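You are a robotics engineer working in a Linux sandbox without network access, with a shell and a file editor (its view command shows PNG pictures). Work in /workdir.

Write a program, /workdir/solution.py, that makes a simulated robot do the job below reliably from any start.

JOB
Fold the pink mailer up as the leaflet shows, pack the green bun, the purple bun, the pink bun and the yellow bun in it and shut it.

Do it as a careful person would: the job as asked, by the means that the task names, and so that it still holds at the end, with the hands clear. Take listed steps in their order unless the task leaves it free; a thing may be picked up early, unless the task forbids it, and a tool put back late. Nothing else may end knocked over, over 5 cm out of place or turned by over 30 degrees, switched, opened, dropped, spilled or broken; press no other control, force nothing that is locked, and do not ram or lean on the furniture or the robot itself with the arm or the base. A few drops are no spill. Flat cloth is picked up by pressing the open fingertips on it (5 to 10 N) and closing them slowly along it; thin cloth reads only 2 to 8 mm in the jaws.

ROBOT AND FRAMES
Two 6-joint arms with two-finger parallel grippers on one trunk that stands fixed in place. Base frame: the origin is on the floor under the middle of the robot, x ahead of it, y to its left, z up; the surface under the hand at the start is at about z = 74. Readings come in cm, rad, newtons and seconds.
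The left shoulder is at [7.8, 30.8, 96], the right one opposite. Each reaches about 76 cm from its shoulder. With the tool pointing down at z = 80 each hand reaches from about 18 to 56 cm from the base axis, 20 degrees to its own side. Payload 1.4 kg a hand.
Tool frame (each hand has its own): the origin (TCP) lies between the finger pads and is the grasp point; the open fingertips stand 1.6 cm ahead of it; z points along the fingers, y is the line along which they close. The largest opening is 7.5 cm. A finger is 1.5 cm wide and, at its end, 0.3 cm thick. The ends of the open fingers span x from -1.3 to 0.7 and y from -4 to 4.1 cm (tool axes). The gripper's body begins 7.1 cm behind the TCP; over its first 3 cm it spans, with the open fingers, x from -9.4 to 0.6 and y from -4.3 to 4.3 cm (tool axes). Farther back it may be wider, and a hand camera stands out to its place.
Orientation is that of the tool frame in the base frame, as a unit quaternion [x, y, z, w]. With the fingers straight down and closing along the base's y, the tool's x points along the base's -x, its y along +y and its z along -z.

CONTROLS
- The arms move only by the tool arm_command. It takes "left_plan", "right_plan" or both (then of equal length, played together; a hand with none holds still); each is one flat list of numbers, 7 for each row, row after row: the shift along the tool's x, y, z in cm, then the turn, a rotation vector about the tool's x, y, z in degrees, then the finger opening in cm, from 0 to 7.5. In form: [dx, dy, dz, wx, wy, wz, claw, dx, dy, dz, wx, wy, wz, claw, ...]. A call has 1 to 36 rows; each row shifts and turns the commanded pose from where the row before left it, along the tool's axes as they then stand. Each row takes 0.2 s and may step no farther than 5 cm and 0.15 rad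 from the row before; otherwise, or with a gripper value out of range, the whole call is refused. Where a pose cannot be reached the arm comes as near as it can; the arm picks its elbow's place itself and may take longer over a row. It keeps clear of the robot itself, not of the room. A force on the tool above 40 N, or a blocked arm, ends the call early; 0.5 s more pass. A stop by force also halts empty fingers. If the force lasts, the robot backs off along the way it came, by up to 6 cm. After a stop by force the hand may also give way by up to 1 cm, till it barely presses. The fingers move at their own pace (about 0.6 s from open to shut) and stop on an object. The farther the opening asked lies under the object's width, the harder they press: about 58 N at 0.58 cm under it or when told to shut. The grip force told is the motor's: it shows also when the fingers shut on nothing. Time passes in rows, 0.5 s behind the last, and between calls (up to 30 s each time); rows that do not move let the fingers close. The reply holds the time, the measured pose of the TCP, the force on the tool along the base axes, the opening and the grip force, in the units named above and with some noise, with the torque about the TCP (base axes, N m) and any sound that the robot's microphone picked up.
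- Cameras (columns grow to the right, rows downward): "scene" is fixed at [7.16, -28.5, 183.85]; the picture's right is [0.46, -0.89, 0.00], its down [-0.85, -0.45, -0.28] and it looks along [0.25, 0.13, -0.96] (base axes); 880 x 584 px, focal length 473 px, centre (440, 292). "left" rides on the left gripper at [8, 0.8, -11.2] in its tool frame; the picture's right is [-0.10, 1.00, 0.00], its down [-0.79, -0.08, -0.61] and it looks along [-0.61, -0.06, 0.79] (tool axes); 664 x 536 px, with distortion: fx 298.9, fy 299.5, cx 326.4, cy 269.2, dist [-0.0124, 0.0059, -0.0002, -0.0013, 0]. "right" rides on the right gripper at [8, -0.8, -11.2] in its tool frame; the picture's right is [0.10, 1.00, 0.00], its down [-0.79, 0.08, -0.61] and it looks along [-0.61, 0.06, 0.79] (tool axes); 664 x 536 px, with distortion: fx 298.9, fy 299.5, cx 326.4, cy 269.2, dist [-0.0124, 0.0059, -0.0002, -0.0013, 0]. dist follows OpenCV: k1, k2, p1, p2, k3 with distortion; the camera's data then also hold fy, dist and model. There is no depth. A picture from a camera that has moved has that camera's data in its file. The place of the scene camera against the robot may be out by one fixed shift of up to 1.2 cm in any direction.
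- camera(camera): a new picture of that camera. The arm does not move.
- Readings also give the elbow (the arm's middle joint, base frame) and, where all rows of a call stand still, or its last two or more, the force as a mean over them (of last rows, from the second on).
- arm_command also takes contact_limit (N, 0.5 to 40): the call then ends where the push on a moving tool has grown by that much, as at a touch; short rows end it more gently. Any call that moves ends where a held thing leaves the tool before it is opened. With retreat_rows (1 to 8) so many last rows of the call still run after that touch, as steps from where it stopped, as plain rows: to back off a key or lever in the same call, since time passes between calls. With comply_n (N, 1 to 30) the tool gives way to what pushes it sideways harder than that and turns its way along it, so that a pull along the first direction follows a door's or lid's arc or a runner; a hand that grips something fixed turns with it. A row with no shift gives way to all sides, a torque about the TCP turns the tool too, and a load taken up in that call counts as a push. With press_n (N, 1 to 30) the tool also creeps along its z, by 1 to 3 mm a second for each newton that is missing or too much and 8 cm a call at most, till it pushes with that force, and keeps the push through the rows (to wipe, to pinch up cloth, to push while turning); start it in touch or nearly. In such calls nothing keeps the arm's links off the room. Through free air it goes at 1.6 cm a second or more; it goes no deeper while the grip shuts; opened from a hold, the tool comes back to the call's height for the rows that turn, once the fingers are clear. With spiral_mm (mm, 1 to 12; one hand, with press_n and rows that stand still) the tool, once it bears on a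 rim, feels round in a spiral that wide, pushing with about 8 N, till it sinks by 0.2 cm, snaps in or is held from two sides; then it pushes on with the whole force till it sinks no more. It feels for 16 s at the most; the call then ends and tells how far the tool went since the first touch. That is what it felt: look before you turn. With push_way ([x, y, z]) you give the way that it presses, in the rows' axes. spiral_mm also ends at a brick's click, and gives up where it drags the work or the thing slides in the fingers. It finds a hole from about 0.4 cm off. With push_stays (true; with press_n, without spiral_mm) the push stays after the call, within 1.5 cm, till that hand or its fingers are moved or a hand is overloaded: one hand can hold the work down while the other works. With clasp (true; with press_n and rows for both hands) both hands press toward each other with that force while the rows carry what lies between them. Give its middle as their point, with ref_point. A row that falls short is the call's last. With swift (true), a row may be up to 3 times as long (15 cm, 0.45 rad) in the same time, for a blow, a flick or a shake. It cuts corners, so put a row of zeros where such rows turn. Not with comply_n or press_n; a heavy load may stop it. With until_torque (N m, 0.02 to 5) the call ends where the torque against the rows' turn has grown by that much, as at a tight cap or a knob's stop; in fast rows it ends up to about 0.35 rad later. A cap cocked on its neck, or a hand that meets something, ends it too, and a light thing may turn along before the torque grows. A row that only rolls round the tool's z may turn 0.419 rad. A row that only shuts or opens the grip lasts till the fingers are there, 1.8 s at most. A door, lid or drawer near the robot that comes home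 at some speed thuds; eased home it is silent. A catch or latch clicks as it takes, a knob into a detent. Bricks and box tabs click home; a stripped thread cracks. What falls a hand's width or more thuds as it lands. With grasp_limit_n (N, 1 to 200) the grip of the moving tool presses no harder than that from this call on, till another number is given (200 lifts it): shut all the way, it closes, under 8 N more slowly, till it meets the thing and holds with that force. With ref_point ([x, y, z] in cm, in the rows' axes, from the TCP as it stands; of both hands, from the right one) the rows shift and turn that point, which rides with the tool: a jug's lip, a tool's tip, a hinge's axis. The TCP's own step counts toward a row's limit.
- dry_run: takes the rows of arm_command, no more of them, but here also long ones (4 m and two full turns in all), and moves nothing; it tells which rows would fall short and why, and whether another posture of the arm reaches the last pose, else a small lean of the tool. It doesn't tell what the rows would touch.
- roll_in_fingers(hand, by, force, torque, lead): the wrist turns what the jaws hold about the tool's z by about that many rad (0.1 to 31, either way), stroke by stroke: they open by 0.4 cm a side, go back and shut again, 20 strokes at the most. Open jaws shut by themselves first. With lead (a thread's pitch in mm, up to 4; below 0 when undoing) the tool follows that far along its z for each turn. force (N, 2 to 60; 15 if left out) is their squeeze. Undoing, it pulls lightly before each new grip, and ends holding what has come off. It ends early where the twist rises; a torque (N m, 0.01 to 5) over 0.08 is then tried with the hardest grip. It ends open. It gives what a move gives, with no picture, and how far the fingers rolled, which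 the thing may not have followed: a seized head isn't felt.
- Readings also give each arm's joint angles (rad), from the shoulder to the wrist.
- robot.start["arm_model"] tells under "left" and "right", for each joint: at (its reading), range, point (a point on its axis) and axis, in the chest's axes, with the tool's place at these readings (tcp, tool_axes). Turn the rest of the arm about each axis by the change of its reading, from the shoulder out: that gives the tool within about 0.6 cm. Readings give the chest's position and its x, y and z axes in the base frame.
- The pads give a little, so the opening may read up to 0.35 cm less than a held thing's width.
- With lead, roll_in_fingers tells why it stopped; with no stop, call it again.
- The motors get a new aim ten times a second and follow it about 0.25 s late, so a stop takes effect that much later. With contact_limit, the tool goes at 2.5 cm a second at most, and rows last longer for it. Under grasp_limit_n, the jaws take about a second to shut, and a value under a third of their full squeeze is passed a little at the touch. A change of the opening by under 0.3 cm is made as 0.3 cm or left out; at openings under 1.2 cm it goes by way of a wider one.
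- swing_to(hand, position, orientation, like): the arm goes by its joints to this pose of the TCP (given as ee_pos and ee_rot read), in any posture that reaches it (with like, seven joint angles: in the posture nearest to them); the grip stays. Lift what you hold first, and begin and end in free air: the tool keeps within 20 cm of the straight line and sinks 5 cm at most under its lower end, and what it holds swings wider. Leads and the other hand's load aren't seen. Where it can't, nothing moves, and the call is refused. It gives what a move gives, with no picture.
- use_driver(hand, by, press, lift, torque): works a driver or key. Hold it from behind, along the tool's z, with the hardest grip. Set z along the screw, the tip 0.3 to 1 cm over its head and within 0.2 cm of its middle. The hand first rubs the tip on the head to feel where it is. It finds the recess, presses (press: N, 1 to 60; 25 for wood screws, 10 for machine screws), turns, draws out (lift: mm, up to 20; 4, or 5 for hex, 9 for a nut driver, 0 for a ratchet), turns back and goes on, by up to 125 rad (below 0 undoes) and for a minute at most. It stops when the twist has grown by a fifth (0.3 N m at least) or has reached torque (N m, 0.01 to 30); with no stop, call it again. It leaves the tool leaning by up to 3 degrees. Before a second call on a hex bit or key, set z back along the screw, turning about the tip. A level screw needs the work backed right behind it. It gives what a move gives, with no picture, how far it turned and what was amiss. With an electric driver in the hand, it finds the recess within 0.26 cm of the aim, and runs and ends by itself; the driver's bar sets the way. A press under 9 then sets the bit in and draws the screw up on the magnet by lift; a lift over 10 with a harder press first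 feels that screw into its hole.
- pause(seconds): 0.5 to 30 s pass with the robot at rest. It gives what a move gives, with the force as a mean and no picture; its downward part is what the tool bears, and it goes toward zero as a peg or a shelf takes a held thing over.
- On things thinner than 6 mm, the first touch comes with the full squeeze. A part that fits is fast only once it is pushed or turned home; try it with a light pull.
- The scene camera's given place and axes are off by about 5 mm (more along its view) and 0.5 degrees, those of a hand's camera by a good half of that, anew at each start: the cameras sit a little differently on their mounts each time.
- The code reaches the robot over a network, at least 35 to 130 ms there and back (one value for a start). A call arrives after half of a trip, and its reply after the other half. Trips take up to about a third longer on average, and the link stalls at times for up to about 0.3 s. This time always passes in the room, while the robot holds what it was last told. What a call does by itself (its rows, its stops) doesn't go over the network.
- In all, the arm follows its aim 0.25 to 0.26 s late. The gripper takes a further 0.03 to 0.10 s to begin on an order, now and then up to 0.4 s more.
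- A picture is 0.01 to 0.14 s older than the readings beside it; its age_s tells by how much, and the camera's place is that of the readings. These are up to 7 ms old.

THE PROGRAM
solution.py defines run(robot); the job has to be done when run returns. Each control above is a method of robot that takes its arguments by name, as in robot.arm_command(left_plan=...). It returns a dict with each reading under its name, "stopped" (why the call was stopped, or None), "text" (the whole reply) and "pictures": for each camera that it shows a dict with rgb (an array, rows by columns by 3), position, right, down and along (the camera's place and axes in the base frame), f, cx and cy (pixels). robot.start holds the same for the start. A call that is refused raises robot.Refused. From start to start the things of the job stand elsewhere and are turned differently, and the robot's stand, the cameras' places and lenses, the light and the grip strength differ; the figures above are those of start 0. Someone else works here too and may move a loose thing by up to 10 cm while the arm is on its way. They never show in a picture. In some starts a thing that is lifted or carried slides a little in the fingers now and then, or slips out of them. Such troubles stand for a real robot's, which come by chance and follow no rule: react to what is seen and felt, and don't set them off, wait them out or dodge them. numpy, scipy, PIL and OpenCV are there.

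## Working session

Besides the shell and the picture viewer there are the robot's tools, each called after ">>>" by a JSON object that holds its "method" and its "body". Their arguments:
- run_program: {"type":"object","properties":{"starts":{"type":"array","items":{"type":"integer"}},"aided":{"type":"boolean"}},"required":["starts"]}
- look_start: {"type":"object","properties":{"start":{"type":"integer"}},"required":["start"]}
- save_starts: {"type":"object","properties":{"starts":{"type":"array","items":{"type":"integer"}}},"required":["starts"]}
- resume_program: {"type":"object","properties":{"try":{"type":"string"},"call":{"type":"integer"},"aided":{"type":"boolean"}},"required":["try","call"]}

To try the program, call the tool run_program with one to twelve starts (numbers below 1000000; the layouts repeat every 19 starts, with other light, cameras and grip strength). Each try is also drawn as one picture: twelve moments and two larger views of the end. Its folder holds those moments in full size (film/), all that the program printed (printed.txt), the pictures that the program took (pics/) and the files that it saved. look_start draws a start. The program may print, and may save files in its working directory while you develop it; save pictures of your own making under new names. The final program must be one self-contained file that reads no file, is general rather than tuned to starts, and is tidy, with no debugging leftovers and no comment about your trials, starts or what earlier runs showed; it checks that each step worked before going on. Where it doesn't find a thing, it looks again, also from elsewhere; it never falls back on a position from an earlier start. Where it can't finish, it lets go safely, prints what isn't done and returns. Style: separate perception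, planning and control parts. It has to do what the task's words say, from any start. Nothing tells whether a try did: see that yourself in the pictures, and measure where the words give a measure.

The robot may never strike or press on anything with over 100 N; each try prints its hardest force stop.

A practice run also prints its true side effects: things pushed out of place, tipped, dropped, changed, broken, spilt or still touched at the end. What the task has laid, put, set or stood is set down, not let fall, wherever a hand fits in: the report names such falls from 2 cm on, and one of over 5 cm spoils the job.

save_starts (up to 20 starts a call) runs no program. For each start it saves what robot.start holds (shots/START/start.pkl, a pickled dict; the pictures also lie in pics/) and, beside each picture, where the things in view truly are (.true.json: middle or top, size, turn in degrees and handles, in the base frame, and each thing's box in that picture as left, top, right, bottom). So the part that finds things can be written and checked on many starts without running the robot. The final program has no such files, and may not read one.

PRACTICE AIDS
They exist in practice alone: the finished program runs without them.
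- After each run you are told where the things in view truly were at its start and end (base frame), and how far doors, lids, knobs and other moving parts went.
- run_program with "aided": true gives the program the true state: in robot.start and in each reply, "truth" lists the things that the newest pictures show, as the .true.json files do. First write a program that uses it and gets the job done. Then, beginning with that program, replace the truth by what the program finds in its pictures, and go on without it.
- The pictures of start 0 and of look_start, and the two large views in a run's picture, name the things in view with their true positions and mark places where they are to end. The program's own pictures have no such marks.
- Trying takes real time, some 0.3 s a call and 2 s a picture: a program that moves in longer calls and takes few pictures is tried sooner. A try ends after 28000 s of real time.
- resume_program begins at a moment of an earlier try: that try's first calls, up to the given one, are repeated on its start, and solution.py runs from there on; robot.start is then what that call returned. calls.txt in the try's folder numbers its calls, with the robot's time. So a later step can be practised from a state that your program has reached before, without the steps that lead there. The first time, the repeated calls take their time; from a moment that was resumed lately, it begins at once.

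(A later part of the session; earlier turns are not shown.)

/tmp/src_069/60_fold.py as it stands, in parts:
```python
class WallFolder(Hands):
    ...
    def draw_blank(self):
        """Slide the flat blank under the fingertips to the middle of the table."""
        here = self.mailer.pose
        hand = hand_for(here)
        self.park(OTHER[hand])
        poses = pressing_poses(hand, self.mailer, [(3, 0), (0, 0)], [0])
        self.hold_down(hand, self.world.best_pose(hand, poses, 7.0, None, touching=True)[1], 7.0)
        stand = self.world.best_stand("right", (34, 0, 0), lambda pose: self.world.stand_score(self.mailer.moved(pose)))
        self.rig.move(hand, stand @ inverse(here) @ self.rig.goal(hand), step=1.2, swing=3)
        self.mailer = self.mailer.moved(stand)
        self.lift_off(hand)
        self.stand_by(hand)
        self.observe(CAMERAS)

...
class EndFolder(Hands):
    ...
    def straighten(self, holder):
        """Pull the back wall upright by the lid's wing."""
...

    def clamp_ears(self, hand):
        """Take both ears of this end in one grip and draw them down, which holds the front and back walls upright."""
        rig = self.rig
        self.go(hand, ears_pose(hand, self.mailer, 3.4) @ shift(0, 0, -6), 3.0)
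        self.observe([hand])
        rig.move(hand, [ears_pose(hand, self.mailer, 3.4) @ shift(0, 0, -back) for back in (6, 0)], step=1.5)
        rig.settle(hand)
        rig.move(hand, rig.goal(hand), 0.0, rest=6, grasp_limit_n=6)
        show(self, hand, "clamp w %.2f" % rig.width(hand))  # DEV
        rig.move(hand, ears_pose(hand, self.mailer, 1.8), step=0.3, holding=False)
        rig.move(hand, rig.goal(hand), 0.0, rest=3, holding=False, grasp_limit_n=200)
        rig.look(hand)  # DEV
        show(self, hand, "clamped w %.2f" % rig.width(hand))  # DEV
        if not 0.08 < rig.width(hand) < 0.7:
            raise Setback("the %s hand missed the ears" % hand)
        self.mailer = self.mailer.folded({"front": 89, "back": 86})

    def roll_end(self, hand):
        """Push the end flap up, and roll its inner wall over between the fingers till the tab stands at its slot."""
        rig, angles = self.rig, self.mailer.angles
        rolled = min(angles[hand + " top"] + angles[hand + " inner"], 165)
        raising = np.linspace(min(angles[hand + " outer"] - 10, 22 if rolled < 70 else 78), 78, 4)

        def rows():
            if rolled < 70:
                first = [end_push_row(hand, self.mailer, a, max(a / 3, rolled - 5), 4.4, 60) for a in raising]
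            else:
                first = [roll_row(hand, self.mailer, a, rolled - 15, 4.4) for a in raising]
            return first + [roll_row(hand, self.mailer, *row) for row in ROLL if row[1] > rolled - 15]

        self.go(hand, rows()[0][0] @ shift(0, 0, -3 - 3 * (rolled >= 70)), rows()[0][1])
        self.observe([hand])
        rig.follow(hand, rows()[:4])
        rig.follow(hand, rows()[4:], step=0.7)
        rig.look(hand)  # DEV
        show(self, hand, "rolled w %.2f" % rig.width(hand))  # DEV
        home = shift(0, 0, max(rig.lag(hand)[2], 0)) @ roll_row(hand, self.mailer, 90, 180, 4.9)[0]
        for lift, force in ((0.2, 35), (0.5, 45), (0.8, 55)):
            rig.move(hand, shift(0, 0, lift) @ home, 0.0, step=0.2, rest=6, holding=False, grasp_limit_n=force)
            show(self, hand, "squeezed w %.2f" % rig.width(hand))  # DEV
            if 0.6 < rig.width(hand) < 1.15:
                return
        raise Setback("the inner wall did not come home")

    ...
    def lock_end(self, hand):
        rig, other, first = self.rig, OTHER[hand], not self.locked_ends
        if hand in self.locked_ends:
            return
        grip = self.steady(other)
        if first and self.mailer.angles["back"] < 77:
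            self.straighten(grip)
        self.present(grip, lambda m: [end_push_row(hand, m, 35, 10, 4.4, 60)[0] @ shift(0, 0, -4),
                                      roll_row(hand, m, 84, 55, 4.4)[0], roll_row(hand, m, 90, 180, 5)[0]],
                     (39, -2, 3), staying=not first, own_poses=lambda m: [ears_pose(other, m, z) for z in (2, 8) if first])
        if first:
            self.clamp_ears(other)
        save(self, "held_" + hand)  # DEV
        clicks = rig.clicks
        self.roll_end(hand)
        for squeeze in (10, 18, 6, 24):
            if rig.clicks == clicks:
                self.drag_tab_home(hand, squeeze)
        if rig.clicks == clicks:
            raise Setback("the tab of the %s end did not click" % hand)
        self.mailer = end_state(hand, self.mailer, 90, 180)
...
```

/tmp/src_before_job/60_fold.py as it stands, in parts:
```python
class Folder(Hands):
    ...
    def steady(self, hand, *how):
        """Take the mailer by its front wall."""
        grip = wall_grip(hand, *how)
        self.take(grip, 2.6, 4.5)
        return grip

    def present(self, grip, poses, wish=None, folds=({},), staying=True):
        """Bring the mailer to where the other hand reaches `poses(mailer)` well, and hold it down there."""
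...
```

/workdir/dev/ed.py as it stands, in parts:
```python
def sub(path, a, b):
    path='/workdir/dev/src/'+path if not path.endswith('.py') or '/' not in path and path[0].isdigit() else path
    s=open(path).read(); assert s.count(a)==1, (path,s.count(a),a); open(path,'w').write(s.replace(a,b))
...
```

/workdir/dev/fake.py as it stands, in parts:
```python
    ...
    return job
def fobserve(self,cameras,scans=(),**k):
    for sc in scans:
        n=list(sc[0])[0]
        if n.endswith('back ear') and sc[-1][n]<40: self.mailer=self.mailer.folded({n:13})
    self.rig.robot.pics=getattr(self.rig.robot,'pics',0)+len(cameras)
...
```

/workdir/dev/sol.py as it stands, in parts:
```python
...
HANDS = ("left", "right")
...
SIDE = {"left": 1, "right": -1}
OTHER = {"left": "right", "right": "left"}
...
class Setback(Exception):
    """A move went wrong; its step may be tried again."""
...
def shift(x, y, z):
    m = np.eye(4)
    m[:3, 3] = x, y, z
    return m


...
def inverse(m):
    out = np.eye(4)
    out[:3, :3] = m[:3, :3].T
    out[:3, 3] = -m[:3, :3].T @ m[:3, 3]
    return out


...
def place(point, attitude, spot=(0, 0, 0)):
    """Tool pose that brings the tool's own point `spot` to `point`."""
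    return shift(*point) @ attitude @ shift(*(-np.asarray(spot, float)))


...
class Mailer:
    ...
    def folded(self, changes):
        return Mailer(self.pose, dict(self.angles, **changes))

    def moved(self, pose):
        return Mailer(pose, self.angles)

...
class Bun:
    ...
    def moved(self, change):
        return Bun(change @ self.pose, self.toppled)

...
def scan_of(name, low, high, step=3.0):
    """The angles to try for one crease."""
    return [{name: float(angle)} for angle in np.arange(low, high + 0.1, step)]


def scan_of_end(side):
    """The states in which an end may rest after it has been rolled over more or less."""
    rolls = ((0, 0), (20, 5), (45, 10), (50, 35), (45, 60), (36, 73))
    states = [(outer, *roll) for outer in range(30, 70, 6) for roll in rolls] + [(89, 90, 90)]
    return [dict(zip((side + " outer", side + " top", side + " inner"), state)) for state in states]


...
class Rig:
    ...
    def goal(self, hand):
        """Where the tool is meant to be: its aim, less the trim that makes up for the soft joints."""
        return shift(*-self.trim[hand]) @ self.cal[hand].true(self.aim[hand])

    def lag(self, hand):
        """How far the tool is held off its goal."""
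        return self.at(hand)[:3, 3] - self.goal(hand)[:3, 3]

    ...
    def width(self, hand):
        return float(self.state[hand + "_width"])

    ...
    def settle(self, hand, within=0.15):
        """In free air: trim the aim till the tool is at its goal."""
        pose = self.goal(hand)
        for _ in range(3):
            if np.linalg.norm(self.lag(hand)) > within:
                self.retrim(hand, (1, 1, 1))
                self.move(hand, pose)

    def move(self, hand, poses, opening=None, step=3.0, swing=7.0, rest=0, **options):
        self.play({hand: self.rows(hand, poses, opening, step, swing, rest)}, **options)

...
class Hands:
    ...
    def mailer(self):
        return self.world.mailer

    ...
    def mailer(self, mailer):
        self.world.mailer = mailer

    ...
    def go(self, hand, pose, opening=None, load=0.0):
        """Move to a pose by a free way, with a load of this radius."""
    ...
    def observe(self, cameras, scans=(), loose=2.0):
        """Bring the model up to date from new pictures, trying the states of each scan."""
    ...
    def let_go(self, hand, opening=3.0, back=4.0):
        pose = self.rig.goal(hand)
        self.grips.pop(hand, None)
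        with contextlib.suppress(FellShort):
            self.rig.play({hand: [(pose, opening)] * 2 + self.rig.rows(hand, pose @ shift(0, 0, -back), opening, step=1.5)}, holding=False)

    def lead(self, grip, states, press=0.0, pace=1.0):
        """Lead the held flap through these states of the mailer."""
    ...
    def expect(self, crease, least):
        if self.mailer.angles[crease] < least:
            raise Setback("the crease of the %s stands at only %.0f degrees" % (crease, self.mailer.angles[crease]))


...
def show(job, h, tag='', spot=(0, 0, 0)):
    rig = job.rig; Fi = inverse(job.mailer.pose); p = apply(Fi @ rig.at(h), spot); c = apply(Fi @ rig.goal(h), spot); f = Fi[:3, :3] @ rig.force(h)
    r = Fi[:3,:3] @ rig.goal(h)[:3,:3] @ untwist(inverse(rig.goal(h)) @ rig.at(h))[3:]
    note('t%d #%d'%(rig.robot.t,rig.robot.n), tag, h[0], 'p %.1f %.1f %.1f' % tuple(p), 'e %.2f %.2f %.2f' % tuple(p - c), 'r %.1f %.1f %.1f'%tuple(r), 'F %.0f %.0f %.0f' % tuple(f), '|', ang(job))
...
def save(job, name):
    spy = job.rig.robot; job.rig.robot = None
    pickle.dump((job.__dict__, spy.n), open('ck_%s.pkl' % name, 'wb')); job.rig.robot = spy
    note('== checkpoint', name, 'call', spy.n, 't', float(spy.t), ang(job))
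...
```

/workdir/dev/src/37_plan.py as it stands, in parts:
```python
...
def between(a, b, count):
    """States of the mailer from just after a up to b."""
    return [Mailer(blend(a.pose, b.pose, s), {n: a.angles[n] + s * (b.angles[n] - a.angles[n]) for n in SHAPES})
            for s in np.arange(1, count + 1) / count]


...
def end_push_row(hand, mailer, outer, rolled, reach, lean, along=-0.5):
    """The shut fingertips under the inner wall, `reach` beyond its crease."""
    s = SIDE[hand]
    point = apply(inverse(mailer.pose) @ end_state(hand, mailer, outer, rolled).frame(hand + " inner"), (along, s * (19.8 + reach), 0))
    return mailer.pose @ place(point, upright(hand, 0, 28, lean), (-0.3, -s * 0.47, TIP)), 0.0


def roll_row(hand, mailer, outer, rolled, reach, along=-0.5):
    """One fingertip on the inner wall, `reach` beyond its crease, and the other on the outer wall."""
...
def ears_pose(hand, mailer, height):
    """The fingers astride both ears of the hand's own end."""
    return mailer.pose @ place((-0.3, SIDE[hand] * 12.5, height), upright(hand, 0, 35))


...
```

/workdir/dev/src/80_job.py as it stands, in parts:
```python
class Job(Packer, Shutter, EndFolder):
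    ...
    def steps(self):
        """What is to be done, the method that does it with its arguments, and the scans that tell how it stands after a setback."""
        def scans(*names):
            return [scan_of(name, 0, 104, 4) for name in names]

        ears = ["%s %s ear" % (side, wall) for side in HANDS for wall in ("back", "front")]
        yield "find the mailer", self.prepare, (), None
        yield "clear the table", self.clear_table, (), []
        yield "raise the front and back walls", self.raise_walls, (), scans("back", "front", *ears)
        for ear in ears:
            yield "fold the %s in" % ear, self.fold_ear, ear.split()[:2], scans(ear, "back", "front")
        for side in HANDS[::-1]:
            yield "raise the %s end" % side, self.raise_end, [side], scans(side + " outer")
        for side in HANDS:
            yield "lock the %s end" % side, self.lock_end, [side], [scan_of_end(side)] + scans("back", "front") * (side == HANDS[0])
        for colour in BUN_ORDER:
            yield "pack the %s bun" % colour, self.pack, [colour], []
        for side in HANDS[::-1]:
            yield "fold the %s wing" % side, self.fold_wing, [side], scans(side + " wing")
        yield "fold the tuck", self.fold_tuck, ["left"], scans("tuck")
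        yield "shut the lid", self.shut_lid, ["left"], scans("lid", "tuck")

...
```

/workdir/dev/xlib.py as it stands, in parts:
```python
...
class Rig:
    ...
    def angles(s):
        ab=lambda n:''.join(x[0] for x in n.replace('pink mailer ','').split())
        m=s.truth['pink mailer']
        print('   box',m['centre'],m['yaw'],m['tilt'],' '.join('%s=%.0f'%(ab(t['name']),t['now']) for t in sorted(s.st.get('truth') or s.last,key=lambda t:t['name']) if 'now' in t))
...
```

```bash
cd /workdir/dev; . ./env.sh; python3 - <<'EOF'
from ed import *
between('60_fold.py','    def clamp_ears','    def roll_end','''    def clamp_ears(self, holder):
        """While the front wall is held upright, draw the back wall upright by its ear, and lock both ears in one grip."""
        rig, hand, height = self.rig, OTHER[holder.hand], 3.4
        self.lead(holder, [self.mailer.folded({"front": 88.5})], press=0.1)
        self.go(hand, ears_pose(hand, self.mailer, height) @ shift(0, 0, -6), 3.0)
        self.observe([hand])
        stand, extra = self.mailer, np.zeros(3)
        rig.move(hand, [ears_pose(hand, stand, height) @ shift(0, 0, -back) for back in (6, 0)], step=1.5)
        rig.settle(hand)
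        rig.move(hand, rig.goal(hand), 0.0, rest=6, grasp_limit_n=5)
        show(self, hand, "clamp w %.2f" % rig.width(hand))  # DEV
        for _ in range(5):
            if self.mailer.angles["back"] < 87:
                height = max(height - max((88 - self.mailer.angles["back"]) / 14, 0.2), 1.9)
                rig.move(hand, shift(*extra) @ ears_pose(hand, stand, height), step=0.3, holding=False)
                extra = -np.clip(rig.lag(hand), -0.8, 0.8)
                self.observe([hand], [scan_of("back", 74, 94, 2)])
        rig.move(hand, rig.goal(hand), 0.0, rest=3, holding=False, grasp_limit_n=200)
        show(self, hand, "clamped w %.2f" % rig.width(hand))  # DEV
        if not 0.08 < rig.width(hand) < 0.7:
            raise Setback("the %s hand missed the ears" % hand)
        self.expect("back", 85)
        self.let_go(holder.hand, 2.2, 4.5)

''')
sub('37_plan.py','place((-0.3, SIDE[hand] * 12.5, height)','place((0.15, SIDE[hand] * 12.5, height)')
between('60_fold.py','        grip = self.steady(other)\n        if first and','        save(self, "held_"','''
        def rolling(m):
            return [end_push_row(hand, m, 35, 10, 4.4, 60)[0] @ shift(0, 0, -4), roll_row(hand, m, 84, 55, 4.4)[0], roll_row(hand, m, 90, 180, 5)[0]]

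        if first:
            grip = self.steady(hand)
            if self.mailer.angles["back"] < 76:
                self.straighten(grip)
            self.present(grip, lambda m: [ears_pose(other, m, z) for z in (2, 8)], (39, 2, -3), own_poses=rolling)
            self.clamp_ears(grip)
        else:
            self.present(self.steady(other), rolling, (39, -2, 3))
''')
sub('80_job.py','''        for side in HANDS:
            yield "lock the %s end" % side, self.lock_end, [side], [scan_of_end(side)] + scans("back", "front") * (side == HANDS[0])''','''        for side in HANDS[::-1]:
            yield "lock the %s end" % side, self.lock_end, [side], [scan_of_end(side)] + scans("back", "front") * (side == "right")''')
sub('60_fold.py','''        self.rig.move(hand, stand @ inverse(here) @ self.rig.goal(hand), step=1.2, swing=3)
        self.mailer = self.mailer.moved(stand)
''','''        held, lift = inverse(here) @ self.rig.goal(hand), 0.0
        for self.mailer in between(self.mailer, self.mailer.moved(stand), 5):
            lift += self.rig.lag(hand)[2] - 0.45
            self.rig.move(hand, shift(0, 0, lift) @ self.mailer.pose @ held, step=1.2, swing=3)
            show(self, hand, "drawn")  # DEV
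''')
EOF
./build.sh x_full.py; sed -n '/def lock_end/,/self.roll_end/p' src/60_fold.py; sed -i 's/^def fobserve(self,cameras,scans=(),\*\*k):/def fobserve(self,cameras,scans=(),**k):\n    if scans and list(scans[0][0])==["back"] and scans[0][0]["back"]==74: self.mailer=self.mailer.folded({"back":88})/' fake.py; (python3 fake.py 0 7 9 & python3 fake.py 11 12 15; wait)
```

```text
    def lock_end(self, hand):
        rig, other, first = self.rig, OTHER[hand], not self.locked_ends
        if hand in self.locked_ends:
            return

        def rolling(m):
            return [end_push_row(hand, m, 35, 10, 4.4, 60)[0] @ shift(0, 0, -4), roll_row(hand, m, 84, 55, 4.4)[0], roll_row(hand, m, 90, 180, 5)[0]]

        if first:
            grip = self.steady(hand)
            if self.mailer.angles["back"] < 76:
                self.straighten(grip)
            self.present(grip, lambda m: [ears_pose(other, m, z) for z in (2, 8)], (39, 2, -3), own_poses=rolling)
            self.clamp_ears(grip)
        else:
            self.present(self.steady(other), rolling, (39, -2, 3))
        save(self, "held_" + hand)  # DEV
        clicks = rig.clicks
        self.roll_end(hand)
11 ok t 707 calls 362 cpu 41
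     ## raise the front and back walls 0 stand [36  8 10] [36.  8. 10.] 0.17
0 ok t 704 calls 362 cpu 41
     ## raise the front and back walls 0 stand [36  8 10] [36.  8. 10.] 0.17
12 ok t 709 calls 362 cpu 34
     ## raise the front and back walls 0 stand [36  8 10] [36.  8. 10.] 0.17
7 ok t 688 calls 351 cpu 35
     ## raise the front and back walls 0 !! joint margin left 1.82 ['raise_walls', 'lift_back_wall', 'lift_off', 'nudge', 'move']
     stand [36  8 10] [36.  8. 10.] 0.17
9 ok t 715 calls 362 cpu 43
     ## raise the front and back walls 0 stand [36  8 10] [36.  8. 10.] 0.17
15 ok t 728 calls 373 cpu 49
     ## raise the front and back walls 0 stand [36  8 10] [36.  8. 10.] 0.17
```

>>> {"method": "run_program", "body": {"starts": [7,9,11,12,15,16,17,18], "aided": true}}

```text
start 7: the program ran to its end; ended at 938 s after 576 calls; force stops 0; side effects: none; picture: runs/076_start7/film.png
truly, at the start (base frame, cm): pink mailer middle [38.2, -9.4, 74.1], turned -112.0 degrees; green bun middle [55.5, 29.6, 76.0], turned 94.0 degrees; pink mailer inside top [38.6, -9.6, 74.3], turned -112.0 degrees; purple bun middle [60.1, 17.3, 76.0], turned -8.0 degrees; pink bun middle [66.5, -33.9, 76.0], turned 95.0 degrees; yellow bun middle [53.2, -44.2, 76.0], turned 170.0 degrees; pink mailer right front ear middle [25.1, -20.1, 74.1], turned to -0.0 degrees (shut 90.0, open 0.0); pink mailer right outer wall middle [32.2, -24.3, 74.1], turned to -0.0 degrees (shut 90.0, open 0.0); pink mailer front wall middle [30.5, -6.3, 74.1], turned to 0.0 degrees (shut 90.0, open 0.0); pink mailer right wall top middle [31.0, -27.5, 74.1], turned to -0.0 degrees (shut 90.0, open 0.0); pink mailer right inner wall middle [29.7, -30.6, 74.1], turned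 to -0.0 degrees (shut 90.0, open 0.0); pink mailer right back ear middle [40.3, -26.1, 74.1], turned to 0.0 degrees (shut 90.0, open 0.0); pink mailer back wall middle [45.9, -12.5, 74.1], turned to -0.0 degrees (shut 90.0, open 0.0); pink mailer right lid wing middle [48.2, -28.5, 74.1], turned to 0.0 degrees (shut 90.0, open 0.0); pink mailer lid middle [53.5, -15.5, 74.1], turned to -0.0 degrees (shut 90.0, open 0.0); pink mailer left front ear middle [36.1, 7.3, 74.1], turned to -0.0 degrees (shut 90.0, open 0.0)
truly, at the end (base frame, cm): pink mailer left wall top middle [27.1, 23.4, 80.5], turned to 89.1 degrees (shut 90.0, open 0.0); pink mailer left outer wall middle [27.0, 23.7, 77.3], turned to 89.6 degrees (shut 90.0, open 0.0); pink mailer left lid wing middle [27.3, 22.5, 78.0], turned to 91.4 degrees (shut 90.0, open 0.0); pink mailer left front ear middle [24.2, 23.1, 77.2], turned to 89.4 degrees (shut 90.0, open 0.0); pink mailer lid middle [28.3, 10.9, 80.3], turned to 90.8 degrees (shut 90.0, open 0.0); pink mailer back wall middle [33.4, 11.4, 77.3], turned to 91.2 degrees (shut 90.0, open 0.0); pink mailer tuck flap middle [23.4, 10.4, 77.3], turned to 88.9 degrees (shut 90.0, open 0.0); pink mailer front wall middle [23.1, 10.4, 77.3], turned to 89.2 degrees (shut 90.0, open 0.0)
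truly, parts that move: pink mailer right front ear turns from 90 (shut) to 0 (open) degrees: -0 at the start, -11.5 to 153.7 on the way, 89.4 at the end; pink mailer right outer wall turns from 90 (shut) to 0 (open) degrees: -0 at the start, -0 to 90.4 on the way, 89.6 at the end; pink mailer front wall turns from 90 (shut) to 0 (open) degrees: 0 at the start, 0 to 139.1 on the way, 89.2 at the end; pink mailer right wall top turns from 90 (shut) to 0 (open) degrees: -0 at the start, -0 to 90.6 on the way, 87.7 at the end; pink mailer right inner wall turns from 90 (shut) to 0 (open) degrees: -0 at the start, -0 to 111.8 on the way, 91.6 at the end; pink mailer right back ear turns from 90 (shut) to 0 (open) degrees: 0 at the start, 0 to 155.4 on the way, 89.4 at the end; pink mailer back wall turns from 90 (shut) to 0 (open) degrees: -0 at the start, -0 to 138.5 on the way, 91.2 at the end; pink mailer right lid wing turns from 90 (shut) to 0 (open) degrees: 0 at the start, 0 to 154.5 on the way, 90.7 at the end
could not pack the pink bun: the pink bun is not as it was seen

start 9: the program ran to its end; ended at 1058 s after 688 calls; force stops 0; side effects: none; picture: runs/076_start9/film.png
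truly, at the start (base frame, cm): pink mailer middle [34.2, 0.5, 74.1], turned -108.0 degrees; green bun middle [32.3, 31.4, 76.0], turned 59.0 degrees; pink mailer inside top [34.6, 0.4, 74.3], turned -108.0 degrees; purple bun middle [57.6, 23.8, 76.0], turned -121.0 degrees; pink bun middle [48.1, -28.5, 76.0], turned -37.0 degrees; yellow bun middle [38.8, -46.1, 76.0], turned -74.0 degrees; pink mailer front wall middle [26.3, 3.1, 74.1], turned to 0.0 degrees (shut 90.0, open 0.0); pink mailer left front ear middle [31.1, 17.1, 74.1], turned to -0.0 degrees (shut 90.0, open 0.0); pink mailer left outer wall middle [39.3, 15.7, 74.1], turned to -0.0 degrees (shut 90.0, open 0.0); pink mailer left wall top middle [40.4, 19.0, 74.1], turned to -0.0 degrees (shut 90.0, open 0.0); pink mailer back wall middle [42.1, -2.1, 74.1], turned to -0.0 degrees (shut 90.0, open 0.0); pink mailer left inner wall middle [41.4, 22.2, 74.1], turned to -0.0 degrees (shut 90.0, open 0.0); pink mailer left back ear middle [46.6, 11.9, 74.1], turned to 0.0 degrees (shut 90.0, open 0.0); pink mailer right front ear middle [21.8, -11.0, 74.1], turned to -0.0 degrees (shut 90.0, open 0.0); pink mailer right outer wall middle [29.2, -14.7, 74.1], turned to -0.0 degrees (shut 90.0, open 0.0); pink mailer right wall top middle [28.1, -18.0, 74.1], turned to -0.0 degrees (shut 90.0, open 0.0)
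truly, at the end (base frame, cm): pink mailer middle [35.0, -0.5, 74.1], turned -96.0 degrees; green bun middle [37.1, 1.6, 76.3], turned -9.0 degrees; pink mailer inside top [35.4, -0.6, 74.3], turned -96.0 degrees; purple bun middle [36.6, 7.0, 76.3], turned 83.0 degrees; pink bun middle [35.6, -3.2, 76.3], turned -7.0 degrees; yellow bun middle [35.1, -8.7, 76.3], turned -6.0 degrees; pink mailer right lid wing middle [36.8, -12.3, 85.5], turned to 95.6 degrees (shut 90.0, open 0.0); pink mailer left lid wing middle [41.8, 12.8, 85.4], turned to 1.0 degrees (shut 90.0, open 0.0); pink mailer right wall top middle [33.6, -13.0, 80.4], turned to 91.6 degrees (shut 90.0, open 0.0); pink mailer left wall top middle [36.3, 11.9, 80.5], turned to 89.5 degrees (shut 90.0, open 0.0); pink mailer right outer wall middle [33.6, -13.3, 77.3], turned to 89.6 degrees (shut 90.0, open 0.0); pink mailer left front ear middle [33.4, 12.2, 77.2], turned to 89.4 degrees (shut 90.0, open 0.0); pink mailer right front ear middle [30.7, -12.7, 77.2], turned to 89.4 degrees (shut 90.0, open 0.0); pink mailer left outer wall middle [36.4, 12.2, 77.3], turned to 89.6 degrees (shut 90.0, open 0.0); pink mailer right inner wall middle [33.6, -12.6, 77.4], turned to 87.8 degrees (shut 90.0, open 0.0); pink mailer right back ear middle [36.5, -13.3, 77.2], turned to 89.4 degrees (shut 90.0, open 0.0)
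truly, parts that move: pink mailer front wall turns from 90 (shut) to 0 (open) degrees: 0 at the start, 0 to 138.8 on the way, 89.2 at the end; pink mailer left front ear turns from 90 (shut) to 0 (open) degrees: -0 at the start, -1.1 to 152.4 on the way, 89.4 at the end; pink mailer left outer wall turns from 90 (shut) to 0 (open) degrees: -0 at the start, -0 to 90.4 on the way, 89.6 at the end; pink mailer left wall top turns from 90 (shut) to 0 (open) degrees: -0 at the start, -0 to 98.9 on the way, 89.5 at the end; pink mailer back wall turns from 90 (shut) to 0 (open) degrees: -0 at the start, -0 to 138.8 on the way, 89.3 at the end; pink mailer left inner wall turns from 90 (shut) to 0 (open) degrees: -0 at the start, -0 to 110.9 on the way, 89.8 at the end; pink mailer left back ear turns from 90 (shut) to 0 (open) degrees: 0 at the start, -11.2 to 158.8 on the way, 89.4 at the end; pink mailer right front ear turns from 90 (shut) to 0 (open) degrees: -0 at the start, -11.6 to 154.3 on the way, 89.4 at the end
could not pack the pink bun: the arm was stopped: stopped in row 10 (right hand): the held thing left the tool; the commanded pose is now the measured one
could not pack the yellow bun: the yellow bun is not as it was seen
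could not pack the yellow bun: the arm was stopped: stopped in row 4 (right hand): the held thing left the tool; the commanded pose is now the measured one
could not pack the yellow bun: the arm was stopped: stopped in row 5 (right hand): the held thing left the tool; the commanded pose is now the measured one
could not pack the yellow bun: the yellow bun is not in the hand
could not fold the right wing: the crease of the right wing stands at only 49 degrees
could not fold the right wing: the crease of the right wing stands at only 46 degrees
could not fold the right wing: the crease of the right wing stands at only 46 degrees
could not fold the right wing: the crease of the right wing stands at only 46 degrees
could not fold the right wing: the crease of the right wing stands at only 47 degrees
could not fold the right wing: the crease of the right wing stands at only 46 degrees
not done: fold the right wing; fold the left wing; fold the tuck; shut the lid

start 11: the program ran to its end; ended at 331 s after 284 calls; force stops 0; side effects: none; picture: runs/076_start11/film.png
truly, at the start (base frame, cm): pink mailer middle [27.1, -10.7, 74.1], turned -86.0 degrees; green bun middle [19.3, 20.1, 76.0], turned -177.0 degrees; pink mailer inside top [27.5, -10.7, 74.3], turned -86.0 degrees; purple bun middle [35.0, 17.9, 76.0], turned 63.0 degrees; pink bun middle [57.2, -36.8, 76.0], turned -2.0 degrees; yellow bun middle [33.1, -42.9, 76.0], turned 50.0 degrees; pink mailer left outer wall middle [25.8, 5.3, 74.1], turned to -0.0 degrees (shut 90.0, open 0.0); pink mailer left back ear middle [34.1, 4.6, 74.1], turned to 0.0 degrees (shut 90.0, open 0.0); pink mailer left wall top middle [25.6, 8.7, 74.1], turned to -0.0 degrees (shut 90.0, open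 0.0); pink mailer left front ear middle [17.8, 3.4, 74.1], turned to -0.0 degrees (shut 90.0, open 0.0); pink mailer left inner wall middle [25.3, 12.1, 74.1], turned to -0.0 degrees (shut 90.0, open 0.0); pink mailer right outer wall middle [28.3, -26.6, 74.1], turned to -0.0 degrees (shut 90.0, open 0.0); pink mailer right wall top middle [28.6, -30.1, 74.1], turned to -0.0 degrees (shut 90.0, open 0.0); pink mailer back wall middle [35.4, -10.1, 74.1], turned to -0.0 degrees (shut 90.0, open 0.0); pink mailer right inner wall middle [28.8, -33.5, 74.1], turned to -0.0 degrees (shut 90.0, open 0.0); pink mailer right back ear middle [36.3, -24.8, 74.1], turned to 0.0 degrees (shut 90.0, open 0.0)
truly, at the end (base frame, cm): pink mailer middle [27.1, -10.7, 74.1], turned -86.0 degrees; green bun middle [19.3, 20.1, 76.0], turned -177.0 degrees; pink mailer inside top [27.5, -10.7, 74.3], turned -86.0 degrees; purple bun middle [35.0, 17.9, 76.0], turned 63.0 degrees; pink bun middle [57.2, -36.8, 76.0], turned -2.0 degrees; yellow bun middle [33.1, -42.9, 76.0], turned 50.0 degrees; pink mailer right inner wall middle [28.8, -33.5, 74.1], turned to -0.0 degrees (shut 90.0, open 0.0); pink mailer right wall top middle [28.6, -30.1, 74.1], turned to -0.0 degrees (shut 90.0, open 0.0); pink mailer right outer wall middle [28.3, -26.6, 74.1], turned to -0.0 degrees (shut 90.0, open 0.0); pink mailer right front ear middle [20.1, -26.0, 74.1], turned to -0.0 degrees (shut 90.0, open 0.0); pink mailer right back ear middle [36.3, -24.8, 74.1], turned to 0.0 degrees (shut 90.0, open 0.0); pink mailer right lid wing middle [44.5, -23.4, 74.1], turned to 0.0 degrees (shut 90.0, open 0.0); pink mailer left inner wall middle [25.3, 12.1, 74.1], turned to -0.0 degrees (shut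 90.0, open 0.0); pink mailer left wall top middle [25.6, 8.7, 74.1], turned to -0.0 degrees (shut 90.0, open 0.0); pink mailer front wall middle [18.8, -11.3, 74.1], turned to 0.0 degrees (shut 90.0, open 0.0); pink mailer back wall middle [35.4, -10.1, 74.1], turned to -0.0 degrees (shut 90.0, open 0.0)
truly, parts that move: pink mailer left outer wall turns from 90 (shut) to 0 (open) degrees: -0 at the start, -0 to -0 on the way, -0 at the end; pink mailer left back ear turns from 90 (shut) to 0 (open) degrees: 0 at the start, 0 to 0 on the way, 0 at the end; pink mailer left wall top turns from 90 (shut) to 0 (open) degrees: -0 at the start, -0 to -0 on the way, -0 at the end; pink mailer left front ear turns from 90 (shut) to 0 (open) degrees: -0 at the start, -0 to -0 on the way, -0 at the end; pink mailer left inner wall turns from 90 (shut) to 0 (open) degrees: -0 at the start, -0 to -0 on the way, -0 at the end; pink mailer right outer wall turns from 90 (shut) to 0 (open) degrees: -0 at the start, -0 to -0 on the way, -0 at the end; pink mailer right wall top turns from 90 (shut) to 0 (open) degrees: -0 at the start, -0 to -0 on the way, -0 at the end; pink mailer back wall turns from 90 (shut) to 0 (open) degrees: -0 at the start, -0 to -0 on the way, -0 at the end
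could not clear the table: the green bun was not found
could not clear the table: the green bun was not found
could not clear the table: the green bun was not found
could not clear the table: the green bun was not found
could not clear the table: the green bun was not found
could not clear the table: the green bun was not found
not done: clear the table; raise the front and back walls; fold the left back ear in; fold the left front ear in; fold the right back ear in; fold the right front ear in; raise the right end; raise the left end; lock the right end; lock the left end; pack the green bun; pack the purple bun; pack the pink bun; pack the yellow bun; fold the right wing; fold the left wing; fold the tuck; shut the lid

start 12: the program ran to its end; ended at 928 s after 581 calls; force stops 0; side effects: none; picture: runs/076_start12/film.png
truly, at the start (base frame, cm): pink mailer middle [29.2, -5.6, 74.1], turned -63.0 degrees; green bun middle [28.9, 19.3, 76.0], turned -106.0 degrees; pink mailer inside top [29.5, -5.4, 74.3], turned -63.0 degrees; purple bun middle [32.0, 26.8, 76.0], turned 81.0 degrees; pink bun middle [50.2, -29.8, 76.0], turned -56.0 degrees; yellow bun middle [33.3, -42.1, 76.0], turned 104.0 degrees; pink mailer right inner wall middle [39.7, -25.9, 74.1], turned to -0.0 degrees (shut 90.0, open 0.0); pink mailer right wall top middle [38.1, -22.9, 74.1], turned to -0.0 degrees (shut 90.0, open 0.0); pink mailer right outer wall middle [36.5, -19.8, 74.1], turned to -0.0 degrees (shut 90.0, open 0.0); pink mailer right front ear middle [28.7, -22.4, 74.1], turned to -0.0 degrees (shut 90.0, open 0.0); pink mailer right back ear middle [43.2, -14.9, 74.1], turned to 0.0 degrees (shut 90.0, open 0.0); pink mailer left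 outer wall middle [21.8, 8.7, 74.1], turned to -0.0 degrees (shut 90.0, open 0.0); pink mailer left back ear middle [29.7, 11.3, 74.1], turned to 0.0 degrees (shut 90.0, open 0.0); pink mailer left wall top middle [20.2, 11.8, 74.1], turned to -0.0 degrees (shut 90.0, open 0.0); pink mailer left inner wall middle [18.7, 14.8, 74.1], turned to -0.0 degrees (shut 90.0, open 0.0); pink mailer left front ear middle [15.2, 3.8, 74.1], turned to -0.0 degrees (shut 90.0, open 0.0)
truly, at the end (base frame, cm): pink mailer middle [28.8, 7.6, 74.1], turned -88.0 degrees; pink mailer left wall top middle [28.3, 20.1, 80.4], turned to 92.9 degrees (shut 90.0, open 0.0); pink mailer left outer wall middle [28.3, 20.4, 77.3], turned to 89.6 degrees (shut 90.0, open 0.0); pink mailer left lid wing middle [28.5, 19.3, 78.0], turned to 89.2 degrees (shut 90.0, open 0.0); pink mailer left front ear middle [25.4, 20.0, 77.2], turned to 89.4 degrees (shut 90.0, open 0.0); pink mailer left inner wall middle [28.3, 19.7, 77.4], turned to 86.4 degrees (shut 90.0, open 0.0); pink mailer lid middle [28.8, 7.6, 80.3], turned to 90.4 degrees (shut 90.0, open 0.0); pink mailer tuck flap middle [23.9, 7.4, 77.3], turned to 89.2 degrees (shut 90.0, open 0.0); pink mailer front wall middle [23.6, 7.4, 77.3], turned to 89.1 degrees (shut 90.0, open 0.0); pink mailer back wall middle [33.9, 7.8, 77.3], turned to 91.2 degrees (shut 90.0, open 0.0); pink mailer right wall top middle [29.2, -4.9, 80.5], turned to 90.3 degrees (shut 90.0, open 0.0); pink mailer right outer wall middle [29.3, -5.3, 77.3], turned to 89.6 degrees (shut 90.0, open 0.0); pink mailer right inner wall middle [29.2, -4.6, 77.4], turned to 89.1 degrees (shut 90.0, open 0.0); pink mailer right lid wing middle [29.3, -4.2, 78.0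], turned to 89.0 degrees (shut 90.0, open 0.0)
truly, parts that move: pink mailer right inner wall turns from 90 (shut) to 0 (open) degrees: -0 at the start, -0 to 111.1 on the way, 89.1 at the end; pink mailer right wall top turns from 90 (shut) to 0 (open) degrees: -0 at the start, -0 to 92.4 on the way, 90.3 at the end; pink mailer right outer wall turns from 90 (shut) to 0 (open) degrees: -0 at the start, -0 to 90.4 on the way, 89.6 at the end; pink mailer right front ear turns from 90 (shut) to 0 (open) degrees: -0 at the start, -6.1 to 153 on the way, 89.5 at the end; pink mailer right back ear turns from 90 (shut) to 0 (open) degrees: 0 at the start, -11.2 to 154.8 on the way, 89.4 at the end; pink mailer left outer wall turns from 90 (shut) to 0 (open) degrees: -0 at the start, -0 to 90.4 on the way, 89.6 at the end; pink mailer left back ear turns from 90 (shut) to 0 (open) degrees: 0 at the start, 0 to 151 on the way, 89.4 at the end; pink mailer left wall top turns from 90 (shut) to 0 (open) degrees: -0 at the start, -0 to 94.5 on the way, 92.9 at the end
could not raise the front and back walls: the crease of the left back ear stands at only 0 degrees
could not raise the front and back walls: the crease of the front stands at only 68 degrees

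start 15: the program ran to its end; ended at 336 s after 302 calls; force stops 0; side effects: none; picture: runs/076_start15/film.png
truly, at the start (base frame, cm): pink mailer middle [28.3, -6.1, 74.1], turned -77.0 degrees; green bun middle [27.4, 32.7, 76.0], turned -146.0 degrees; pink mailer inside top [28.7, -6.0, 74.3], turned -77.0 degrees; purple bun middle [50.2, 18.0, 76.0], turned 141.0 degrees; pink bun middle [18.9, -44.8, 76.0], turned -56.0 degrees; yellow bun middle [52.3, -30.0, 76.0], turned -165.0 degrees; pink mailer left outer wall middle [24.9, 9.5, 74.1], turned to -0.0 degrees (shut 90.0, open 0.0); pink mailer left wall top middle [24.1, 12.9, 74.1], turned to -0.0 degrees (shut 90.0, open 0.0); pink mailer left back ear middle [33.1, 10.1, 74.1], turned to 0.0 degrees (shut 90.0, open 0.0); pink mailer left front ear middle [17.2, 6.6, 74.1], turned to -0.0 degrees (shut 90.0, open 0.0); pink mailer left inner wall middle [23.4, 16.3, 74.1], turned to -0.0 degrees (shut 90.0, open 0.0); pink mailer right outer wall middle [31.8, -21.7, 74.1], turned to -0.0 degrees (shut 90.0, open 0.0); pink mailer right wall top middle [32.6, -25.1, 74.1], turned to -0.0 degrees (shut 90.0, open 0.0); pink mailer right inner wall middle [33.3, -28.4, 74.1], turned to -0.0 degrees (shut 90.0, open 0.0); pink mailer right front ear middle [23.6, -22.3, 74.1], turned to -0.0 degrees (shut 90.0, open 0.0); pink mailer right back ear middle [39.5, -18.7, 74.1], turned to 0.0 degrees (shut 90.0, open 0.0)
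truly, at the end (base frame, cm): pink mailer middle [28.3, -6.1, 74.1], turned -77.0 degrees; green bun middle [31.5, 44.6, 76.0], turned -180.0 degrees; pink mailer inside top [28.7, -6.0, 74.3], turned -77.0 degrees; purple bun middle [49.7, 44.6, 76.0], turned -179.0 degrees; pink bun middle [18.9, -44.8, 76.0], turned -56.0 degrees; yellow bun middle [43.6, -48.9, 76.0], turned 179.0 degrees; pink mailer right inner wall middle [33.3, -28.4, 74.1], turned to -0.0 degrees (shut 90.0, open 0.0); pink mailer right wall top middle [32.6, -25.1, 74.1], turned to -0.0 degrees (shut 90.0, open 0.0); pink mailer right front ear middle [23.6, -22.3, 74.1], turned to -0.0 degrees (shut 90.0, open 0.0); pink mailer right outer wall middle [31.8, -21.7, 74.1], turned to -0.0 degrees (shut 90.0, open 0.0); pink mailer left inner wall middle [23.4, 16.3, 74.1], turned to -0.0 degrees (shut 90.0, open 0.0); pink mailer right back ear middle [39.5, -18.7, 74.1], turned to 0.0 degrees (shut 90.0, open 0.0); pink mailer left wall top middle [24.1, 12.9, 74.1], turned to -0.0 degrees (shut 90.0, open 0.0); pink mailer left outer wall middle [24.9, 9.5, 74.1], turned to -0.0 degrees (shut 90.0, open 0.0); pink mailer left back ear middle [33.1, 10.1, 74.1], turned to 0.0 degrees (shut 90.0, open 0.0); pink mailer right lid wing middle [47.4, -16.2, 74.1], turned to 0.0 degrees (shut 90.0, open 0.0)
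truly, parts that move: pink mailer left outer wall turns from 90 (shut) to 0 (open) degrees: -0 at the start, -0 to -0 on the way, -0 at the end; pink mailer left wall top turns from 90 (shut) to 0 (open) degrees: -0 at the start, -0 to -0 on the way, -0 at the end; pink mailer left back ear turns from 90 (shut) to 0 (open) degrees: 0 at the start, 0 to 0 on the way, 0 at the end; pink mailer left front ear turns from 90 (shut) to 0 (open) degrees: -0 at the start, -0 to -0 on the way, -0 at the end; pink mailer left inner wall turns from 90 (shut) to 0 (open) degrees: -0 at the start, -0 to -0 on the way, -0 at the end; pink mailer right outer wall turns from 90 (shut) to 0 (open) degrees: -0 at the start, -0 to -0 on the way, -0 at the end; pink mailer right wall top turns from 90 (shut) to 0 (open) degrees: -0 at the start, -0 to -0 on the way, -0 at the end; pink mailer right inner wall turns from 90 (shut) to 0 (open) degrees: -0 at the start, -0 to -0 on the way, -0 at the end
could not clear the table: the pink bun is not as it was seen
could not clear the table: the pink bun was not found
could not clear the table: the pink bun was not found
could not clear the table: the pink bun was not found
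could not clear the table: the pink bun was not found
could not clear the table: the pink bun was not found
not done: clear the table; raise the front and back walls; fold the left back ear in; fold the left front ear in; fold the right back ear in; fold the right front ear in; raise the right end; raise the left end; lock the right end; lock the left end; pack the green bun; pack the purple bun; pack the pink bun; pack the yellow bun; fold the right wing; fold the left wing; fold the tuck; shut the lid

start 16: the program ran to its end; ended at 1021 s after 599 calls; force stops 0; side effects: none; picture: runs/076_start16/film.png
truly, at the start (base frame, cm): pink mailer middle [36.0, 8.3, 74.1], turned -73.0 degrees; green bun middle [36.2, 39.8, 76.0], turned 33.0 degrees; pink mailer inside top [36.4, 8.5, 74.3], turned -73.0 degrees; purple bun middle [52.9, 37.8, 76.0], turned -112.0 degrees; pink bun middle [51.1, -30.8, 76.0], turned 21.0 degrees; yellow bun middle [29.3, -25.6, 76.0], turned -26.0 degrees; pink mailer right front ear middle [32.4, -8.1, 74.1], turned to -0.0 degrees (shut 90.0, open 0.0); pink mailer front wall middle [28.1, 6.0, 74.1], turned to 0.0 degrees (shut 90.0, open 0.0); pink mailer right outer wall middle [40.6, -7.0, 74.1], turned to -0.0 degrees (shut 90.0, open 0.0); pink mailer right wall top middle [41.6, -10.3, 74.1], turned to -0.0 degrees (shut 90.0, open 0.0); pink mailer left front ear middle [24.0, 20.2, 74.1], turned to -0.0 degrees (shut 90.0, open 0.0); pink mailer left outer wall middle [31.5, 23.7, 74.1], turned to -0.0 degrees (shut 90.0, open 0.0); pink mailer right inner wall middle [42.5, -13.6, 74.1], turned to -0.0 degrees (shut 90.0, open 0.0); pink mailer left wall top middle [30.5, 27.0, 74.1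], turned to -0.0 degrees (shut 90.0, open 0.0); pink mailer left back ear middle [39.6, 24.8, 74.1], turned to 0.0 degrees (shut 90.0, open 0.0); pink mailer left inner wall middle [29.5, 30.3, 74.1], turned to -0.0 degrees (shut 90.0, open 0.0)
truly, at the end (base frame, cm): pink mailer left wall top middle [29.0, 23.0, 80.4], turned to 92.8 degrees (shut 90.0, open 0.0); pink mailer left outer wall middle [28.9, 23.4, 77.3], turned to 89.6 degrees (shut 90.0, open 0.0); pink mailer left lid wing middle [29.2, 22.2, 77.9], turned to 89.8 degrees (shut 90.0, open 0.0); pink mailer left front ear middle [26.0, 22.8, 77.2], turned to 89.4 degrees (shut 90.0, open 0.0); pink mailer left inner wall middle [29.0, 22.7, 77.4], turned to 86.6 degrees (shut 90.0, open 0.0); pink mailer lid middle [29.9, 10.5, 80.2], turned to 91.4 degrees (shut 90.0, open 0.0); pink mailer front wall middle [24.7, 10.2, 77.3], turned to 89.2 degrees (shut 90.0, open 0.0); pink mailer tuck flap middle [25.0, 10.2, 77.2], turned to 88.1 degrees (shut 90.0, open 0.0); pink mailer back wall middle [34.9, 10.9, 77.3], turned to 91.2 degrees (shut 90.0, open 0.0); pink mailer right wall top middle [30.7, -1.9, 80.5], turned to 87.4 degrees (shut 90.0, open 0.0); pink mailer right outer wall middle [30.8, -2.3, 77.3], turned to 89.6 degrees (shut 90.0, open 0.0); pink mailer right inner wall middle [30.7, -1.6, 77.4], turned to 91.9 degrees (shut 90.0, open 0.0)
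truly, parts that move: pink mailer right front ear turns from 90 (shut) to 0 (open) degrees: -0 at the start, -5.6 to 152.6 on the way, 89.4 at the end; pink mailer front wall turns from 90 (shut) to 0 (open) degrees: 0 at the start, 0 to 138.6 on the way, 89.2 at the end; pink mailer right outer wall turns from 90 (shut) to 0 (open) degrees: -0 at the start, -0 to 90.4 on the way, 89.6 at the end; pink mailer right wall top turns from 90 (shut) to 0 (open) degrees: -0 at the start, -0 to 98.9 on the way, 87.4 at the end; pink mailer left front ear turns from 90 (shut) to 0 (open) degrees: -0 at the start, -11.9 to 153 on the way, 89.4 at the end; pink mailer left outer wall turns from 90 (shut) to 0 (open) degrees: -0 at the start, -0 to 90.4 on the way, 89.6 at the end; pink mailer right inner wall turns from 90 (shut) to 0 (open) degrees: -0 at the start, -0 to 110.1 on the way, 91.9 at the end; pink mailer left wall top turns from 90 (shut) to 0 (open) degrees: -0 at the start, -0 to 98.4 on the way, 92.8 at the end
could not clear the table: the yellow bun is not as it was seen
could not fold the right wing: the mailer was not made out

start 17: the program ran to its end; ended at 959 s after 570 calls; force stops 0; side effects: none; picture: runs/076_start17/film.png
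truly, at the start (base frame, cm): pink mailer middle [38.4, 9.4, 74.1], turned -114.0 degrees; green bun middle [25.8, 40.0, 76.0], turned 109.0 degrees; pink mailer inside top [38.8, 9.2, 74.3], turned -114.0 degrees; purple bun middle [39.7, 38.6, 76.0], turned 129.0 degrees; pink bun middle [23.9, -22.9, 76.0], turned 172.0 degrees; yellow bun middle [40.3, -30.4, 76.0], turned -14.0 degrees; pink mailer right front ear middle [25.0, -0.9, 74.1], turned to -0.0 degrees (shut 90.0, open 0.0); pink mailer right outer wall middle [32.0, -5.3, 74.1], turned to -0.0 degrees (shut 90.0, open 0.0); pink mailer right wall top middle [30.6, -8.5, 74.1], turned to -0.0 degrees (shut 90.0, open 0.0); pink mailer right inner wall middle [29.3, -11.6, 74.1], turned to -0.0 degrees (shut 90.0, open 0.0); pink mailer right back ear middle [40.0, -7.4, 74.1], turned to 0.0 degrees (shut 90.0, open 0.0); pink mailer front wall middle [30.8, 12.7, 74.1], turned to 0.0 degrees (shut 90.0, open 0.0); pink mailer left front ear middle [36.8, 26.2, 74.1], turned to -0.0 degrees (shut 90.0, open 0.0); pink mailer back wall middle [46.0, 6.1, 74.1], turned to -0.0 degrees (shut 90.0, open 0.0); pink mailer right lid wing middle [47.9, -10.0, 74.1], turned to 0.0 degrees (shut 90.0, open 0.0); pink mailer left outer wall middle [44.8, 24.1, 74.1], turned to -0.0 degrees (shut 90.0, open 0.0)
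truly, at the end (base frame, cm): pink mailer middle [30.2, 7.1, 74.1], turned -89.0 degrees; pink mailer left wall top middle [29.9, 19.6, 80.4], turned to 92.9 degrees (shut 90.0, open 0.0); pink mailer left outer wall middle [29.9, 19.9, 77.3], turned to 89.6 degrees (shut 90.0, open 0.0); pink mailer left lid wing middle [30.1, 18.7, 77.9], turned to 90.6 degrees (shut 90.0, open 0.0); pink mailer right wall top middle [30.5, -5.5, 80.5], turned to 83.8 degrees (shut 90.0, open 0.0); pink mailer lid middle [30.3, 7.1, 80.2], turned to 91.4 degrees (shut 90.0, open 0.0); pink mailer right outer wall middle [30.6, -5.8, 77.3], turned to 89.6 degrees (shut 90.0, open 0.0); pink mailer right inner wall middle [30.5, -5.1, 77.5], turned to 95.5 degrees (shut 90.0, open 0.0); pink mailer right lid wing middle [30.7, -4.7, 77.9], turned to 89.1 degrees (shut 90.0, open 0.0); pink mailer front wall middle [25.0, 6.9, 77.3], turned to 89.2 degrees (shut 90.0, open 0.0); pink mailer tuck flap middle [25.3, 6.9, 77.2], turned to 88.2 degrees (shut 90.0, open 0.0); pink mailer back wall middle [35.3, 7.2, 77.3], turned to 91.2 degrees (shut 90.0, open 0.0)
truly, parts that move: pink mailer right front ear turns from 90 (shut) to 0 (open) degrees: -0 at the start, -10.8 to 153.4 on the way, 89.5 at the end; pink mailer right outer wall turns from 90 (shut) to 0 (open) degrees: -0 at the start, -0 to 90.4 on the way, 89.6 at the end; pink mailer right wall top turns from 90 (shut) to 0 (open) degrees: -0 at the start, -0 to 97.6 on the way, 83.8 at the end; pink mailer right inner wall turns from 90 (shut) to 0 (open) degrees: -0 at the start, -0 to 110.8 on the way, 95.5 at the end; pink mailer right back ear turns from 90 (shut) to 0 (open) degrees: 0 at the start, 0 to 151.9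 on the way, 89.5 at the end; pink mailer front wall turns from 90 (shut) to 0 (open) degrees: 0 at the start, 0 to 138.1 on the way, 89.2 at the end; pink mailer left front ear turns from 90 (shut) to 0 (open) degrees: -0 at the start, -4.8 to 152.7 on the way, 89.4 at the end; pink mailer back wall turns from 90 (shut) to 0 (open) degrees: -0 at the start, -0 to 138.9 on the way, 91.2 at the end

start 18: the program ran to its end; ended at 1025 s after 629 calls; force stops 0; side effects: none; picture: runs/076_start18/film.png
truly, at the start (base frame, cm): pink mailer middle [36.3, 8.7, 74.1], turned -82.0 degrees; green bun middle [41.4, 47.6, 76.0], turned 105.0 degrees; pink mailer inside top [36.7, 8.7, 74.3], turned -82.0 degrees; purple bun middle [51.0, 37.4, 76.0], turned -26.0 degrees; pink bun middle [55.3, -26.5, 76.0], turned -106.0 degrees; yellow bun middle [43.5, -42.3, 76.0], turned -21.0 degrees; pink mailer left outer wall middle [34.2, 24.5, 74.1], turned to -0.0 degrees (shut 90.0, open 0.0); pink mailer left wall top middle [33.7, 28.0, 74.1], turned to -0.0 degrees (shut 90.0, open 0.0); pink mailer left front ear middle [26.3, 22.2, 74.1], turned to -0.0 degrees (shut 90.0, open 0.0); pink mailer left back ear middle [42.4, 24.4, 74.1], turned to 0.0 degrees (shut 90.0, open 0.0); pink mailer left inner wall middle [33.3, 31.3, 74.1], turned to -0.0 degrees (shut 90.0, open 0.0); pink mailer front wall middle [28.1, 7.6, 74.1], turned to 0.0 degrees (shut 90.0, open 0.0); pink mailer back wall middle [44.5, 9.7, 74.1], turned to -0.0 degrees (shut 90.0, open 0.0); pink mailer left lid wing middle [50.7, 24.7, 74.1], turned to 0.0 degrees (shut 90.0, open 0.0); pink mailer lid middle [52.6, 10.8, 74.1], turned to -0.0 degrees (shut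 90.0, open 0.0); pink mailer right front ear middle [30.2, -7.0, 74.1], turned to -0.0 degrees (shut 90.0, open 0.0)
truly, at the end (base frame, cm): pink mailer middle [29.8, 8.1, 74.1], turned -88.0 degrees; pink mailer left wall top middle [29.4, 20.6, 80.4], turned to 93.0 degrees (shut 90.0, open 0.0); pink mailer left outer wall middle [29.4, 20.9, 77.3], turned to 89.6 degrees (shut 90.0, open 0.0); pink mailer left lid wing middle [29.6, 19.7, 77.9], turned to 91.1 degrees (shut 90.0, open 0.0); pink mailer left inner wall middle [29.4, 20.2, 77.3], turned to 86.3 degrees (shut 90.0, open 0.0); pink mailer lid middle [29.8, 8.1, 80.2], turned to 91.4 degrees (shut 90.0, open 0.0); pink mailer front wall middle [24.6, 7.9, 77.3], turned to 89.2 degrees (shut 90.0, open 0.0); pink mailer tuck flap middle [24.9, 7.9, 77.2], turned to 88.2 degrees (shut 90.0, open 0.0); pink mailer back wall middle [34.8, 8.2, 77.3], turned to 91.2 degrees (shut 90.0, open 0.0); pink mailer right wall top middle [30.1, -4.4, 80.4], turned to 92.1 degrees (shut 90.0, open 0.0); pink mailer right outer wall middle [30.1, -4.8, 77.3], turned to 89.6 degrees (shut 90.0, open 0.0); pink mailer right inner wall middle [30.1, -4.1, 77.4], turned to 87.3 degrees (shut 90.0, open 0.0); pink mailer right lid wing middle [30.2, -3.6, 77.9], turned to 89.0 degrees (shut 90.0, open 0.0)
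truly, parts that move: pink mailer left outer wall turns from 90 (shut) to 0 (open) degrees: -0 at the start, -0 to 90.4 on the way, 89.6 at the end; pink mailer left wall top turns from 90 (shut) to 0 (open) degrees: -0 at the start, -0 to 94.9 on the way, 93 at the end; pink mailer left front ear turns from 90 (shut) to 0 (open) degrees: -0 at the start, -11.4 to 153 on the way, 89.4 at the end; pink mailer left back ear turns from 90 (shut) to 0 (open) degrees: 0 at the start, 0 to 155.4 on the way, 89.4 at the end; pink mailer left inner wall turns from 90 (shut) to 0 (open) degrees: -0 at the start, -0 to 110.6 on the way, 86.3 at the end; pink mailer front wall turns from 90 (shut) to 0 (open) degrees: 0 at the start, 0 to 138.5 on the way, 89.2 at the end; pink mailer back wall turns from 90 (shut) to 0 (open) degrees: -0 at the start, -0 to 138.7 on the way, 91.2 at the end; pink mailer left lid wing turns from 90 (shut) to 0 (open) degrees: 0 at the start, -1.1 to 155.2 on the way, 91.1 at the end
could not lock the right end: the tab of the right end did not click
could not pack the purple bun: the purple bun is not as it was seen
```

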